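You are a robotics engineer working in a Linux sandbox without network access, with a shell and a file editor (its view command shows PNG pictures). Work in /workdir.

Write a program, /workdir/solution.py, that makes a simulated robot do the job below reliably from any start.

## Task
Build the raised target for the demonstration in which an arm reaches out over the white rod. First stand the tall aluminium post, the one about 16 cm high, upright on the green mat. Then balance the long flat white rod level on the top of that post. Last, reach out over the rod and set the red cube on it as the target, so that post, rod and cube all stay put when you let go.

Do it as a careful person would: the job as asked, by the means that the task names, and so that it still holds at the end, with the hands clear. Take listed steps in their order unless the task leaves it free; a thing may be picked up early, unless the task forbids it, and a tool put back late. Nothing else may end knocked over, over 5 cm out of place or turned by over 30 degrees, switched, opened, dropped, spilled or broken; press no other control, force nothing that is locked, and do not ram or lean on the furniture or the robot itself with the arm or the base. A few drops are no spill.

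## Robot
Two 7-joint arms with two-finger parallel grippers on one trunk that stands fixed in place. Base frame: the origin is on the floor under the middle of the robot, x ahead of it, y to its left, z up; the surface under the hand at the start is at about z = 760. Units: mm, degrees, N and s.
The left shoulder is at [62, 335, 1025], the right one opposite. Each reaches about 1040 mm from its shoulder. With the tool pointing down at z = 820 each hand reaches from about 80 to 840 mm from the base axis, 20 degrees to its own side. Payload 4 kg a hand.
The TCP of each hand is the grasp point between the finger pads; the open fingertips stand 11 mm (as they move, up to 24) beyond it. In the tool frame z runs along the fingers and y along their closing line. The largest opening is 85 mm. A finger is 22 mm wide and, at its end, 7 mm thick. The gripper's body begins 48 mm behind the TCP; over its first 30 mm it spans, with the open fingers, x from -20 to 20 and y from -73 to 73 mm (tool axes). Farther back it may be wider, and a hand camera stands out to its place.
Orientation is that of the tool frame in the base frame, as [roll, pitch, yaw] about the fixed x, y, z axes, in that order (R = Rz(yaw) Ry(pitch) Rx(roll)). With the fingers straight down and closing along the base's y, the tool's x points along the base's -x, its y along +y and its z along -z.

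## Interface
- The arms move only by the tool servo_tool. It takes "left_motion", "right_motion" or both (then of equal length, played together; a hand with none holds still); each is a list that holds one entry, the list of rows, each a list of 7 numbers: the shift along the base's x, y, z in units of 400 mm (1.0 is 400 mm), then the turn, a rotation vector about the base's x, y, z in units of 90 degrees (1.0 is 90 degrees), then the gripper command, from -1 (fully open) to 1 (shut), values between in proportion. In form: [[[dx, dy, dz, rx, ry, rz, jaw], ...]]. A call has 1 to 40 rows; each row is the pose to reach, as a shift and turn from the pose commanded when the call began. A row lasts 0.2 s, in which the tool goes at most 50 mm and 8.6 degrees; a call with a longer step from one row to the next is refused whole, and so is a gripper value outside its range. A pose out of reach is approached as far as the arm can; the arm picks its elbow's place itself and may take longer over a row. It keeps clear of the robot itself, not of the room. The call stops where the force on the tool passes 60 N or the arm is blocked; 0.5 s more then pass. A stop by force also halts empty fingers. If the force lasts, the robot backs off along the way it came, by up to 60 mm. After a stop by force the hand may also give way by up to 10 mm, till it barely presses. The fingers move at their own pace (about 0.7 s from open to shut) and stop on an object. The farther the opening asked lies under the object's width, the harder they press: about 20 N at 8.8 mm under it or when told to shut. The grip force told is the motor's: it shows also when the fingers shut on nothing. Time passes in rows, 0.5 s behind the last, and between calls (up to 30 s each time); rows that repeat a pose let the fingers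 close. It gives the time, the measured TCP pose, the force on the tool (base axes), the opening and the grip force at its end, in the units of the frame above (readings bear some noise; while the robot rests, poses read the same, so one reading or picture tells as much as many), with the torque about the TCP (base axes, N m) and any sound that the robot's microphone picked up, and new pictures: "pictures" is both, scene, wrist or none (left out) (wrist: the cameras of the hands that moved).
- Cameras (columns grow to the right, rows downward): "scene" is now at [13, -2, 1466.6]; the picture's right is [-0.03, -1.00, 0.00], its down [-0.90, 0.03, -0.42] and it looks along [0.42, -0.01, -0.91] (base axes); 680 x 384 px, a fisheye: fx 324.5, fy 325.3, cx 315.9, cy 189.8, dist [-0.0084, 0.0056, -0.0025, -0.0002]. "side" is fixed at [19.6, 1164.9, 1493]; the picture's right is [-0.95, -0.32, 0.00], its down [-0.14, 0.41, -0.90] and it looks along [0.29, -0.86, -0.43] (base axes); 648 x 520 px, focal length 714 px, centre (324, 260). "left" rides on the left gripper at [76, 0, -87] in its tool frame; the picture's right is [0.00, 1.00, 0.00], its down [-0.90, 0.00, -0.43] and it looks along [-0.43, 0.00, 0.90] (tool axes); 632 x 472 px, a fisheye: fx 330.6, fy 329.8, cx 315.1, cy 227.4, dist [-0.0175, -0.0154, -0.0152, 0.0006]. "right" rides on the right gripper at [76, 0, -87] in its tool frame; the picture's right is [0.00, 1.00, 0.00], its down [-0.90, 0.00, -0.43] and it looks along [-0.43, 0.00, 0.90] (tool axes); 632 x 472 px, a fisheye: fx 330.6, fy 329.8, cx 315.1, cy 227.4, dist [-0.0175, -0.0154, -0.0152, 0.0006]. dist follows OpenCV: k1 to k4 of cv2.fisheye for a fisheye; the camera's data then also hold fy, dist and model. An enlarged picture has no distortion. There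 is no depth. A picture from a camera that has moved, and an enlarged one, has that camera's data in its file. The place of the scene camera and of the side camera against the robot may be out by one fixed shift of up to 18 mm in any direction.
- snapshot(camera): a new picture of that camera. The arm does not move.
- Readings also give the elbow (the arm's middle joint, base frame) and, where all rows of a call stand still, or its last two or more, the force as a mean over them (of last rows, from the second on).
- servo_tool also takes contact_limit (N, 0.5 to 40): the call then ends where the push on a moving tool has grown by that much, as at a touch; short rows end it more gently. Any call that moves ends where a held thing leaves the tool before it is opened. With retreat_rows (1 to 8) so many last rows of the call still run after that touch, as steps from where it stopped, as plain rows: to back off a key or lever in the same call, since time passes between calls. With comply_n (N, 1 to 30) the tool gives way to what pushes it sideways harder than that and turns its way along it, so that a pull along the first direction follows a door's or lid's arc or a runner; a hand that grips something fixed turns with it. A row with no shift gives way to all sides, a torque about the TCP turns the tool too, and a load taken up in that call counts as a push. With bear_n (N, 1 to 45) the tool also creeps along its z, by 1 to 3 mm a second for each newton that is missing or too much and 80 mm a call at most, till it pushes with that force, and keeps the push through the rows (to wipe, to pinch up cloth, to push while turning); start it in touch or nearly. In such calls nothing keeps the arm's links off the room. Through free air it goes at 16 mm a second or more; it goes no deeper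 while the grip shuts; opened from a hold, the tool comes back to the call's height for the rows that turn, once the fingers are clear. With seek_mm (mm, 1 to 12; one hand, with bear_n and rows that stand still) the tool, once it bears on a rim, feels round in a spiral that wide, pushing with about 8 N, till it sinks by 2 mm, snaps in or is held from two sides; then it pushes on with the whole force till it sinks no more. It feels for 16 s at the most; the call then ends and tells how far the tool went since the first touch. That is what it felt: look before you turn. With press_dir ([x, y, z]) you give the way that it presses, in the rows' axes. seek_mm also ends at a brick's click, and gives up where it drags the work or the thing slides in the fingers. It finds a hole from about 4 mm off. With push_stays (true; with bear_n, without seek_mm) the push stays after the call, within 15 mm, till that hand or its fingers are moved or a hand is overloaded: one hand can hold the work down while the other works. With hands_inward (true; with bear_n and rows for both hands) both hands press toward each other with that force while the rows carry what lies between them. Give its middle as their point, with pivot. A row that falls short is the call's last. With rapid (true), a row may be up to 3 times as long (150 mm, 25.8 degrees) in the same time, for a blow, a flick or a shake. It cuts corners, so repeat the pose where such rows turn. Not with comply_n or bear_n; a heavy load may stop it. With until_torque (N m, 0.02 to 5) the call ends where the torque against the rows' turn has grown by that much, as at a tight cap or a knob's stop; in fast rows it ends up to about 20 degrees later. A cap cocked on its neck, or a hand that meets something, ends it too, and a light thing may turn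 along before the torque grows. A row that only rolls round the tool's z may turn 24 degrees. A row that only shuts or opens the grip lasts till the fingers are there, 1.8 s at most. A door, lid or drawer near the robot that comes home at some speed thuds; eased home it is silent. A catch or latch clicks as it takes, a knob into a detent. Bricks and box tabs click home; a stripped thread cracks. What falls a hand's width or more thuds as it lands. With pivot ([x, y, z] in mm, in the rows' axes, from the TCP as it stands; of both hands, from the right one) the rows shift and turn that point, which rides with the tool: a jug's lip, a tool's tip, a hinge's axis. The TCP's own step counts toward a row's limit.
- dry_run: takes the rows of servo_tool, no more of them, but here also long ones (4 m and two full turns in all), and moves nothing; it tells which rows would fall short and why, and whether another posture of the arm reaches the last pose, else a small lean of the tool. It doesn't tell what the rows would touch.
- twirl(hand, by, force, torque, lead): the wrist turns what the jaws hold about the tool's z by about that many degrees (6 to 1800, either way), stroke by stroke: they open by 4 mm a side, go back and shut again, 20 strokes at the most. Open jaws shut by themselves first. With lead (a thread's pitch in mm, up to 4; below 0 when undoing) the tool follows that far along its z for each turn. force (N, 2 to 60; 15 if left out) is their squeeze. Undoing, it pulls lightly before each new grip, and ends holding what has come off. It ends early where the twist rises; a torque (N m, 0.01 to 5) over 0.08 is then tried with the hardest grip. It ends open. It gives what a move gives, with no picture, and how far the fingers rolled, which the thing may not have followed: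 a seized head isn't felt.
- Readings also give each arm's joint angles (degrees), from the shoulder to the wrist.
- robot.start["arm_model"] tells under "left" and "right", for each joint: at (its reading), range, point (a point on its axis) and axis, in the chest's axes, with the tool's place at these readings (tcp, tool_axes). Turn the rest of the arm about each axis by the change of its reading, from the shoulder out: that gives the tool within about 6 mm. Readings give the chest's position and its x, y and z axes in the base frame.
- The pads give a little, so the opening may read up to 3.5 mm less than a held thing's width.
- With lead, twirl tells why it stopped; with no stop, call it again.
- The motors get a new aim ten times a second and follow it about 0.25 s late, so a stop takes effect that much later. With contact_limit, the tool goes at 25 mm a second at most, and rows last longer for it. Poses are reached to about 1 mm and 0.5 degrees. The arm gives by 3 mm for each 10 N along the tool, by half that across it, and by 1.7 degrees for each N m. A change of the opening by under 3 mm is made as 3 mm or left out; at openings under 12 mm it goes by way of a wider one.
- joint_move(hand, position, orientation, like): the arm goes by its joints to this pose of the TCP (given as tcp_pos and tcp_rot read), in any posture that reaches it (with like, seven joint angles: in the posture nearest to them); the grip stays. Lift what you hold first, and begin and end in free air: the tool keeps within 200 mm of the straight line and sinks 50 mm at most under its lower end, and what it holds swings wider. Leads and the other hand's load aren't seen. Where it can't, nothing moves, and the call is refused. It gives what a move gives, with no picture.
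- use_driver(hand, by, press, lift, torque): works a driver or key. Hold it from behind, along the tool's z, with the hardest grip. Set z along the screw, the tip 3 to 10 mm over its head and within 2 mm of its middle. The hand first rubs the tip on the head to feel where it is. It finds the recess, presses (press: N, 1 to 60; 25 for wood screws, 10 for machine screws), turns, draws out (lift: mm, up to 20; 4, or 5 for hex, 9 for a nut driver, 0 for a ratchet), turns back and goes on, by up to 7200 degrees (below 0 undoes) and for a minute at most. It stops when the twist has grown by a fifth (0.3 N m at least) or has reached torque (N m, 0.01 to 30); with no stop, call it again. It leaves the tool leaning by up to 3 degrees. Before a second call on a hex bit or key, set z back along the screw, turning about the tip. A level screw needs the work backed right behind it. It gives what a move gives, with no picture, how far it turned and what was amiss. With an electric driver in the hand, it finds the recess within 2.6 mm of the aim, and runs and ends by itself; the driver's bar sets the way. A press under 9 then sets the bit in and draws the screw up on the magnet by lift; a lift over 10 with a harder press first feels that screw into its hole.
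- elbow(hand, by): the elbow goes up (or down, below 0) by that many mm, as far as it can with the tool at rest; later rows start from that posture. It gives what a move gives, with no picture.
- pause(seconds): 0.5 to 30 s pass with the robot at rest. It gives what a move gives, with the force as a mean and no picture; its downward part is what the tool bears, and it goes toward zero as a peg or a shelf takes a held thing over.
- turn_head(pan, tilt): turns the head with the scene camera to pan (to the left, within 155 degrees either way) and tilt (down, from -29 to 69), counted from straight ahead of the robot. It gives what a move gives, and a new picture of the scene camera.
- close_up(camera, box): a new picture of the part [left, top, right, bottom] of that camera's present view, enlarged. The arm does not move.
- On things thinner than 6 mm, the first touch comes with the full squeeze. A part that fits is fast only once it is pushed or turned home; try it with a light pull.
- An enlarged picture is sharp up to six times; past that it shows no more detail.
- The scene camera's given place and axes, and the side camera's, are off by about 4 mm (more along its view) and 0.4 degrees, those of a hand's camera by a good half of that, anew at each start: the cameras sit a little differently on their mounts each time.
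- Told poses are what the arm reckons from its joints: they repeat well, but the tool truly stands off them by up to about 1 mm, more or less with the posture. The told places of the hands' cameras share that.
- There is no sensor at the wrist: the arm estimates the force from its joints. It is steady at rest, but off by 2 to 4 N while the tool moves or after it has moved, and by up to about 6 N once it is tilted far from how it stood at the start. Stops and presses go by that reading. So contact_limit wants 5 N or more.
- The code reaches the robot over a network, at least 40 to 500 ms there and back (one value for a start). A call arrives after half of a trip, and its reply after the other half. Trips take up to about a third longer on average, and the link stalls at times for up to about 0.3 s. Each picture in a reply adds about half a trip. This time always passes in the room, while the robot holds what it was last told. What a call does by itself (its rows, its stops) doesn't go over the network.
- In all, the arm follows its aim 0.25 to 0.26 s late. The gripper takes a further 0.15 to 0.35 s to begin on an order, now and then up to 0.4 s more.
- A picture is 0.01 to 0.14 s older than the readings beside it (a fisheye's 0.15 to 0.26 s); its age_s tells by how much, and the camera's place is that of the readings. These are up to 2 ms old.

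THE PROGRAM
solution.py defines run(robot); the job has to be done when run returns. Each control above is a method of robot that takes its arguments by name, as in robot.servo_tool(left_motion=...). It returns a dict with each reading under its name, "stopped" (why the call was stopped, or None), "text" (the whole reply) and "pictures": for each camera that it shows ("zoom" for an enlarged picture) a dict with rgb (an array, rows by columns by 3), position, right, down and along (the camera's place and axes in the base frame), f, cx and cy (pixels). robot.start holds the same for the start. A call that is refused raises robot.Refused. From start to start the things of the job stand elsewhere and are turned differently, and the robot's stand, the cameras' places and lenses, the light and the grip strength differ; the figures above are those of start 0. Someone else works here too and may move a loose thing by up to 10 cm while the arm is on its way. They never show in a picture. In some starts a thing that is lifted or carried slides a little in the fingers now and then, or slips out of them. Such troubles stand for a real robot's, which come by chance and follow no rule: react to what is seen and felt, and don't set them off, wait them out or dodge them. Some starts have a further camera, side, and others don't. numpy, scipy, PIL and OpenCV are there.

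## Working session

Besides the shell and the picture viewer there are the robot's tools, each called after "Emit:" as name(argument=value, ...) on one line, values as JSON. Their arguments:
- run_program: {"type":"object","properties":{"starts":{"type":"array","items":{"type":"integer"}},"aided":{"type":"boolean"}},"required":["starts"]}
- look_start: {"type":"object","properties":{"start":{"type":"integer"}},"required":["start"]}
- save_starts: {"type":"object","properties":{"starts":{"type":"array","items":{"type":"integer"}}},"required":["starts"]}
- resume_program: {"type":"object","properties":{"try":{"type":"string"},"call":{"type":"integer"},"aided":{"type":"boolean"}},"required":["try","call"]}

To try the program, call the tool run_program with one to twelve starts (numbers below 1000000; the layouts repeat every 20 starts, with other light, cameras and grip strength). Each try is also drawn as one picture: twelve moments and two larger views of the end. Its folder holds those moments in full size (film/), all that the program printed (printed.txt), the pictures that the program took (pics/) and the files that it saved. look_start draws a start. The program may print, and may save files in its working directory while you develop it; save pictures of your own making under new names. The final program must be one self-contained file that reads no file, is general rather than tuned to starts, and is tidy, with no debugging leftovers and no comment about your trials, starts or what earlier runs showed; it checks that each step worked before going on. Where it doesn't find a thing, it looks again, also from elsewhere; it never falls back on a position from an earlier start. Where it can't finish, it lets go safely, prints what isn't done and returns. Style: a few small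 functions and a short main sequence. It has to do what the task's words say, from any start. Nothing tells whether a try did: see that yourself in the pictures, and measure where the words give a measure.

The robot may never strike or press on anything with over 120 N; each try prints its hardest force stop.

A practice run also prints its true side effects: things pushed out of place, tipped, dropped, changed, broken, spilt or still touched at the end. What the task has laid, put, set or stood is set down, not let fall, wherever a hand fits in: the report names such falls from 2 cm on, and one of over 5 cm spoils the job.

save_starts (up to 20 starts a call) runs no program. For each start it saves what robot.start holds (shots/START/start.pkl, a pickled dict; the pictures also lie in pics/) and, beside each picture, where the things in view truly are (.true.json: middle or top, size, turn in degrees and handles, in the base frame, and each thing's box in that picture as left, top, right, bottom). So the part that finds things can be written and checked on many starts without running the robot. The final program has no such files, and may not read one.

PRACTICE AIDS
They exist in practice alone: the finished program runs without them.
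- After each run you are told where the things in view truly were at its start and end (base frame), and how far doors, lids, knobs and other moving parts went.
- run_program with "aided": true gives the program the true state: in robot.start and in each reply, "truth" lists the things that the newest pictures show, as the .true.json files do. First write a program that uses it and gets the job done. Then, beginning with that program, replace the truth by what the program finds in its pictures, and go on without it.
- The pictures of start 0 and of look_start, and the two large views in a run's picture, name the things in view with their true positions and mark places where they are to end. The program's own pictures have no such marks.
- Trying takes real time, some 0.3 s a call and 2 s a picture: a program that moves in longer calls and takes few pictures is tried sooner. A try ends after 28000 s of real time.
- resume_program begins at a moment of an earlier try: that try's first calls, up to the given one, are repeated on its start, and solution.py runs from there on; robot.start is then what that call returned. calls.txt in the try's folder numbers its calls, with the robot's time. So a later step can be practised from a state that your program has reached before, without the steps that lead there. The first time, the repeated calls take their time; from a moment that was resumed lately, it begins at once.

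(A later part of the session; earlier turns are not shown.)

```bash
cd /workdir && sed -n 400,800p solution.py
```

```text
        return bool(touched)

    def grip(self, opening):
        self.opening = opening
        self.servo([self.pose] * 4)

    def holds(self):
        self.grip(0)
        return self.width > 25

    def route(self, goal):
        """Out along the fingers to a safe height, across, and down to the goal."""
        if norm(goal - self.pose) < 70:
            return [goal]
        z = max(TRAVEL_HEIGHT, goal[2])
        out = shifted(self.pose, (0, 0, max(0, z - self.pose[2]) / 2))
        over = np.r_[shifted(goal, (0, 0, (z - goal[2]) / 3))[:2], z, goal[3], -abs(goal[4])]
        return [at_height(out, max(out[2], z)), over, goal]

    def travel(self, goal):
        for pose in self.route(goal):
            if norm(pose - self.pose) > 2:
                self.move(pose)

    def let_go(self, opening):
        self.grip(opening)
        self.trail = []
        self.move(shifted(self.pose, (0, 0, 80)), 20)

    def put_back(self):
        """Retraces the way with the held thing, and lowers it to a touch before letting go."""
        with contextlib.suppress(Setback):
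            for pose in [at_height(self.pose, self.trail[-1][2])] + self.trail[:0:-1]:
                self.move(pose, 25)
            self.move(shifted(self.trail[0], up=12), 25)
        with contextlib.suppress(Setback):
            self.move(at_height(self.pose, TABLE), 4, contact_limit=9)
        self.let_go(65)

    def park(self):
        """Moves aside empty-handed, into a posture with the elbow up."""
        if self.trail and self.holds():
            self.put_back()
        self.trail = []
        goal = np.array([380, 580 * np.sign(self.shoulder[1]), 1080, 0, 0])
        if norm(goal - self.pose) > 10:
            self.travel(goal)
            with contextlib.suppress(self.robot.Refused):
                self.note(self.robot.joint_move(hand=self.name, position=goal[:3].tolist(),
                                                orientation=[180, 0, 0], like=[-38, 13, 0, 88, 0, 78, 38]))


# The table as a whole

class Scene:
    """Where the things are, and which of them have been set down in their places."""

    def __init__(self, robot):
        self.robot, self.hands = robot, [Hand(robot, name) for name in SHOULDERS]
        self.things, self.placed, self.post_foot = {}, {}, np.zeros(5)
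        self.grid = np.stack(np.mgrid[350:1120:4, -350:550:4, MAT:MAT + 1], -1)[:, :, 0]

    def park_all(self, but=None):
        for hand in self.hands:
            if hand is not but:
                hand.park()

    def survey(self):
        """Looks over the table with the hands clear, and forgets the places that no longer hold."""
        self.park_all()
        self.robot.turn_head(pan=0, tilt=53)
        self.view = snapshot(self.robot, "scene")
        self.map_table()
        while self.placed and not self.confirm(list(self.placed)[-1]):
            self.placed.popitem()
        self.things = dict(self.placed)
        for kind in self.undone():
            self.find(kind, self.view)

    def undone(self):
        return [kind for kind in SIZES if kind not in self.placed]

    def confirm(self, kind):
        """Whether a thing is still where it was set down, which vouches for those under it as well."""
        pose = self.placed[kind]
        model = MODELS["post's foot" if kind == "post" else kind]
        zoom = enlarged(self.robot, self.view, corners(kind, pose, 70))
        fit = refine(zoom, model, pose, (30, 30, 15, 5, 0))
        on_mat = self.to_rim.flat[apart(self.grid, fit.pose).argmin()] > 28
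        return fit.margin > 0 and (on_mat or kind != "post")

    def find(self, kind, picture):
        """Tries the ways in which a thing may rest, the likelier ones counting more."""
        ways = [(WORK_MIDDLE, WORK_EXTENT, pitches) for pitches in PITCHES[kind]]
        if SUPPORTS.get(kind) in self.placed:
            ways.insert(0, (shifted(self.goal(kind), up=-half_height(kind, 0)), 40, (0, 0)))
        if kind == "post" and self.post_foot.any():
            ways.insert(1, (at_height(self.post_foot, TABLE), 230, (90, 90)))
        fits = [search(self.robot, picture, kind, *way) for way in ways]
        fits = [Fit(fit.margin - 0.15 * rank, fit.pose) for rank, fit in enumerate(fits) if fit.margin > 0]
        if fits:
            self.things[kind] = ranked(fits)[0].pose

    def find_from_elsewhere(self, kind):
        for hand, x in itertools.product(RANDOM.permutation(self.hands), (600, 400)):
            if kind not in self.things:
                side = np.sign(hand.shoulder[1])
                hand.travel(np.array([x, 300 * side, 1100, -45 * side, -15]))
                self.find(kind, hand.look())
                hand.park()
        require(kind in self.things, f"the {kind} is nowhere to be seen")

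    def map_table(self):
        """Marks dark obstacles in the view, and on a grid how far inside the mat each point is."""
        green, brightness = colours(self.view)
        dark = (brightness < 0.5 * np.median(sample(brightness, self.view, self.grid))) & ~green
        self.obstacles = cv2.GaussianBlur(np.float32(dark), (0, 0), 4)
        mat = cv2.medianBlur(np.uint8(sample(green, self.view, self.grid) > 0.5), 5)
        require(mat.any(), "the green mat is nowhere to be seen")
        cv2.fillConvexPoly(mat, cv2.convexHull(cv2.findNonZero(mat)), 1)
        self.to_rim = 4 * cv2.distanceTransform(mat, cv2.DIST_L2, 5)

    def room(self):
        """On the grid, the distance to the mat's rim or to anything on it but the post."""
        free = np.uint8(colours(self.view)[0])
        outline = cv2.convexHull(np.int32(project(self.view, corners("post", self.things["post"], 10))))
        cv2.fillConvexPoly(free, outline, 1)
        free = cv2.medianBlur(np.uint8(sample(free, self.view, self.grid) > 0.5), 3)
        return np.minimum(self.to_rim, 4 * cv2.distanceTransform(free, cv2.DIST_L2, 5))

    def goal(self, kind):
        """Where a thing belongs: the post on a free part of the mat in easy reach, the others over it."""
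        if kind != "post":
            return shifted(self.placed[SUPPORTS[kind]], up=84 if kind == "rod" else 13)
        cost = np.minimum(*(apart(self.grid, shoulder) for shoulder in SHOULDERS.values()))
        cost += 20 * np.maximum(0, 62 - self.room())
        for other, distance in (("cube", 220), ("rod", 140)):
            if other in self.things:
                cost += np.maximum(0, distance - apart(self.grid, self.things[other]))
        return np.r_[self.grid.reshape(-1, 3)[cost.argmin()] + [0, 0, 80], 0, 0]


# Planning

# A grip leans the hand back by so many degrees and stops so many mm short of the thing's axis.
# A lean below zero fetches a fallen post that is too far off to be stood up at once.
Grip = collections.namedtuple("Grip", "lean short cost")
GRIPS = {"post": [Grip(lean, 0, 0.6 * lean) for lean in (0, 20, 40, 55, 70, 85, 95)]
         + [Grip(lean, 15, 130) for lean in (70, 85)] + [Grip(lean, 0, 300) for lean in (-30, -45, -60)],
         "rod": [Grip(lean, lean / 5, 5 * lean) for lean in (0, 12, 24)],
         "cube": [Grip(lean, lean / 5.3, 0.6 * lean) for lean in (0, 15, 30, 45, 55)]}

# The hand's shape as balls (x, y, z, radius): six for the open fingers, then palm, camera and wrist.
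HAND_BALLS = np.array([(0, -39, -8, 13), (0, -49, 28, 22), (0, -45, 60, 28),
                       (0, 39, -8, 13), (0, 49, 28, 22), (0, 45, 60, 28),
                       (0, 0, 110, 42), (-48, 0, 100, 28), (80, 0, 98, 25), (58, 25, 155, 26),
                       (58, -25, 155, 26), (0, 0, 170, 46), (0, 0, 240, 48), (0, 0, 310, 55)], float)


def grasp(kind, pose, grip):
    """The pose of a hand that holds the thing with that grip."""
    lean = np.radians(grip.lean)
    height = (32 if kind == "post" else -4) + 24 * np.cos(lean) + 11 * abs(np.sin(lean))
    return shifted(pose, (-grip.short, 0, height), up=8 * lies(pose)) - [0, 0, 0, 0, grip.lean]


def lookout(kind, pick):
    """A pose clear above a grasp that shows the whole thing; over a raised rod it keeps nearer the robot."""
    if kind == "rod":
        raised = pick[2] - TABLE - 24
        nearer = 0.45 * raised * np.sin(np.radians(pick[3]))
        return np.r_[shifted(pick, (0, nearer, 0), up=265 - 0.2 * raised)[:4], -19]
    return shifted(pick, (0, 0, 105), up=70 * abs(np.sin(np.radians(pick[4]))))


def gap(kind, pose, centres, radii):
    """How far balls stay from a thing."""
    outside = np.maximum(0, np.abs(offset(centres, pose)) - SIZES[kind] / 2)
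    return (norm(outside, axis=1) - radii).min()


def strain(scene, hand, pose, others):
    """How awkward a hand's pose is: for its reach, the table, the other things and obstacles."""
    centres, radii = pose[:3] + axes(pose).apply(HAND_BALLS[:, :3]), HAND_BALLS[:, 3]
    reach = norm(centres[-1] - hand.shoulder)
    cost = max(0, reach - 680) + 50 * max(0, reach - 730) + max(0, 330 - reach)
    gaps = [gap(kind, scene.things[kind], centres, radii) for kind in others if kind in scene.things]
    gaps.append((centres[:, 2] - radii - TABLE)[6:].min())
    cost += sum(0.3 * max(0, 30 - each) ** 2 for each in gaps)
    return cost + 20 * sample(scene.obstacles, scene.view, centres[None]).sum()


def facing(hand, pose):
    """The pose with its yaw counted the short way from the arm's direction, and the cost of that twist."""
    ahead = np.degrees(np.arctan2(*(pose[:2] - hand.shoulder[:2])[::-1]))
    twist = wrap(pose[3] - ahead)
    return np.r_[pose[:3], ahead + twist, pose[4]], 0.1 * abs(twist) + 2 * max(0, abs(twist) - 130)


def picks(scene, hand, kind, grip):
    others = set(SIZES) - {kind}
    for pose in namings(kind, scene.things[kind]):
        pose, cost = facing(hand, pose)
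        pick = grasp(kind, pose, grip)
        top = shifted(pose, (0, 0, 80))
        upside_down = lies(pose) and apart(top, scene.post_foot) < apart(pose, scene.post_foot)
        if -88 < pick[4] < 25 and (grip.lean < 0 or not upside_down):
            yield cost + sum(strain(scene, hand, at, others) for at in (pick, lookout(kind, pick))), pose


def places(scene, hand, kind, grip, goal):
    if grip.lean < 0:
        goal = np.r_[goal[:2], MAT + 20, 0, -90]
    for turn in range(0, 360, 180 if kind == "cube" else 15):
        pose, cost = facing(hand, goal + [0, 0, 0, turn, 0])
        if kind == "rod":
            cost += 60 * abs(np.cos(np.radians(pose[3])))
            if "cube" in scene.things:
                cost += 2 * max(0, 140 - gap(kind, pose, at_height(scene.things["cube"], pose[2])[None], 0))
        yield cost + strain(scene, hand, shifted(grasp(kind, pose, grip), up=30), ()), pose


def drawn_in(hand, pick, place):
    """A stretched arm cannot lift, so a far thing first slides toward the shoulder, veering off the mat."""
    inward = (hand.shoulder - pick[:3]) * [1, 1, 0] * max(0, 1 - LIFTING_REACH / apart(pick, hand.shoulder))
    aside = np.cross([0, 0, 0.6], inward)
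    return pick + np.r_[inward - aside * np.sign(aside @ (place - pick)[:3]), 0, 0]


def off_the_edge(pose, place):
    """The rod comes in from the table's front edge before it goes high, as far as the post leaves room."""
    while pose[0] < 430 and gap("rod", np.r_[pose[:2], place[2], pose[3], 0], place[None, :3], 0) > 130:
        pose = pose + [10, 0, 0, 0, 0]
    return pose


def carry_path(hand, kind, pick, place):
    """The hand's way from a grasp to high over its place, or for the rod to where the post shows."""
    z = max(pick[2], place[2]) + (80 if kind == "post" else 45)
    low = [shifted(drawn_in(hand, pick, place), (0, 0, 0 if kind == "post" else 40), up=12)]
    if kind == "rod":
        low.append(off_the_edge(low[0], place))
        place = shifted(place, (0, 85 * np.sign(offset(hand.shoulder, place)[1]), 0))
    if kind == "post":
        bend = np.r_[min(low[0][0], place[0]), low[0][1], z, (pick[3] + place[3]) / 2, place[4]]
    else:
        bend = np.r_[place[:2], z, pick[3:]]
    return [*low, at_height(low[-1], z), bend, at_height(place, z)]


def plan(scene, kind, whim):
    """The hand, its grip and the thing's poses before and after, for the easiest way that is in reach.

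    Where none is, the last pose is None and the way leads only to a closer look.
    """
    options, goal = [], scene.goal(kind)
    for hand, grip in itertools.product(scene.hands, GRIPS[kind]):
        ends = sorted(places(scene, hand, kind, grip, goal), key=lambda option: option[0])[:2]
        for (start_cost, start), (end_cost, end) in itertools.product(picks(scene, hand, kind, grip), ends):
            cost = grip.cost + start_cost + end_cost + 0.15 * abs(end[3] - start[3])
            options.append((cost + whim * RANDOM.random(), hand, grip, start, end))
    options.sort(key=lambda option: option[0])
    for whole, (_, hand, grip, start, end) in itertools.product((True, False), options[:20]):
        pick, place = grasp(kind, start, grip), grasp(kind, end, grip)
        rest = [pick, *carry_path(hand, kind, pick, place), place] if whole else []
        scene.park_all(but=hand)
        if hand.can_follow(hand.route(lookout(kind, pick)) + rest):
            return hand, grip, start, end if whole else None
    raise Setback(f"the {kind} is out of reach")


# Steps

def approach(scene, kind, whim):
    """Brings a hand over the thing, planning anew until its camera finds the thing as planned."""
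    for _ in range(4):
        hand, grip, start, end = plan(scene, kind, whim)
        hand.opening = 68 if kind != "post" else 58 if lies(start) else 85
        hand.travel(lookout(kind, grasp(kind, start, grip)))
        pitch, play = abs(start[4]), 6 if 0 < abs(start[4]) < 90 else 0
        floor = shifted(start, up=-half_height(kind, pitch))
        picture, pitches = hand.look(), (max(0, pitch - play), pitch + play)
        margin, seen = search(scene.robot, picture, kind, floor, 130, pitches)
        require(margin > 0, f"the {kind} is gone from where it was seen")
        scene.things[kind] = seen
        seen = min(namings(kind, seen), key=lambda pose: norm(wrap(pose[3:] - start[3:])))
        seen = np.r_[seen[:3], start[3] + wrap(seen[3] - start[3]), seen[4]]
        if norm(seen - start) < 12 and end is not None:
            return hand, grip, centred(scene.robot, picture, seen) if kind == "rod" else seen, end
    raise Setback(f"the {kind} does not stay within reach")


def take(hand, kind, grip, pose):
    """Closes in on the thing, looking on the way, and grips it. Gives its pose in the grip."""
    model, limits = ("rod's middle", (0, 10, 6, 3, 0)) if kind == "rod" else (kind, (7, 7, 7, 6, 0))
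    hand.move(shifted(grasp(kind, pose, grip), (0, 0, 55)), 30)
    pose = at_height(measure(hand.look(), model, pose, limits), pose[2])
    pick = grasp(kind, pose, grip)
    hand.move(shifted(pick, up=10 * (kind == "rod")), contact_limit=8)
    if not lies(pose):
        measure(hand.look(), "post in the hand" if kind == "post" else model, pose, limits)
    if kind == "rod":
        hand.grip(56)
        hand.move(shifted(hand.pose, up=3.5) if hand.feel(pick) else pick)
    require(norm(hand.pose - pick) < 9, f"the hand does not get to the {kind}")
    hand.grip(0)
    if abs(hand.width - SIZES[kind][1]) > 4:
        hand.let_go(70)
        raise Setback(f"the grip on the {kind} failed")
    hand.trail = [hand.pose]
    return np.r_[shifted(pose, (0, offset(hand.pose, pose)[1], 0))[:3], hand.pose[3], pose[4]]


def put(scene, hand, kind, held, end):
    """Lowers the held thing by feel onto its place and lets go."""
    if kind == "post" and not lies(end):
        held = measure(hand.look(), "post in the hand", shifted(held, up=-7), (16, 4, 9, 3, 18))
    elif kind == "rod":
        post = scene.placed.pop("post")
        end = np.r_[measure(hand.look(), "post", post, (22, 22, 8, 8, 0))[:2], end[2:]]
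        scene.placed["post"] = np.r_[end[:2], post[2:]]
    place = carried(hand.pose, held, end)
    hand.move(at_height(place, hand.pose[2]), 20)
    require(apart(hand.pose, place) < 4, f"the place for the {kind} is out of reach")
    slide = 22 if kind == "post" else 14
    require(hand.feel(place) and hand.pose[2] < place[2] + slide, f"the {kind} does not rest on its place")
    require(hand.width > 25, f"the {kind} slipped out")
    left = at_height(carried(end, place, hand.pose), end[2])
    hand.let_go(SIZES[kind][1] + 24)
    if not lies(end):
        scene.placed[kind] = np.r_[left[:4], 0]


def transfer(scene, kind, whim):
    scene.find_from_elsewhere(kind)
    hand, grip, start, end = approach(scene, kind, whim)
    start = take(hand, kind, grip, start)
    pick = hand.pose
    try:
        for pose in carry_path(hand, kind, pick, carried(pick, start, end)):
            hand.move(pose, 22)
            hand.trail.append(pose)
    finally:
        if kind == "post":
            tips = [shifted(start, (0, 0, z)) for z in (-80, 80)]
            foot = min(tips, key=lambda tip: apart(tip, scene.post_foot))
            scene.post_foot = carried(foot, pick, hand.pose)
    put(scene, hand, kind, carried(start, pick, hand.pose), end)


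def run(robot):
    scene, setbacks = Scene(robot), 0
    for attempt in range(ATTEMPTS + 1):
        try:
            scene.survey()
            if not scene.undone() or attempt == ATTEMPTS:
                break
            transfer(scene, scene.undone()[0], whim=10 * max(0, setbacks - 1))
        except (Setback, robot.Refused) as setback:
            setbacks += 1
            print("Setback:", setback)
    if scene.undone():
        print("Not in place:", ", ".join(scene.undone()))
    else:
        print("Post, rod and cube are in place.")
```

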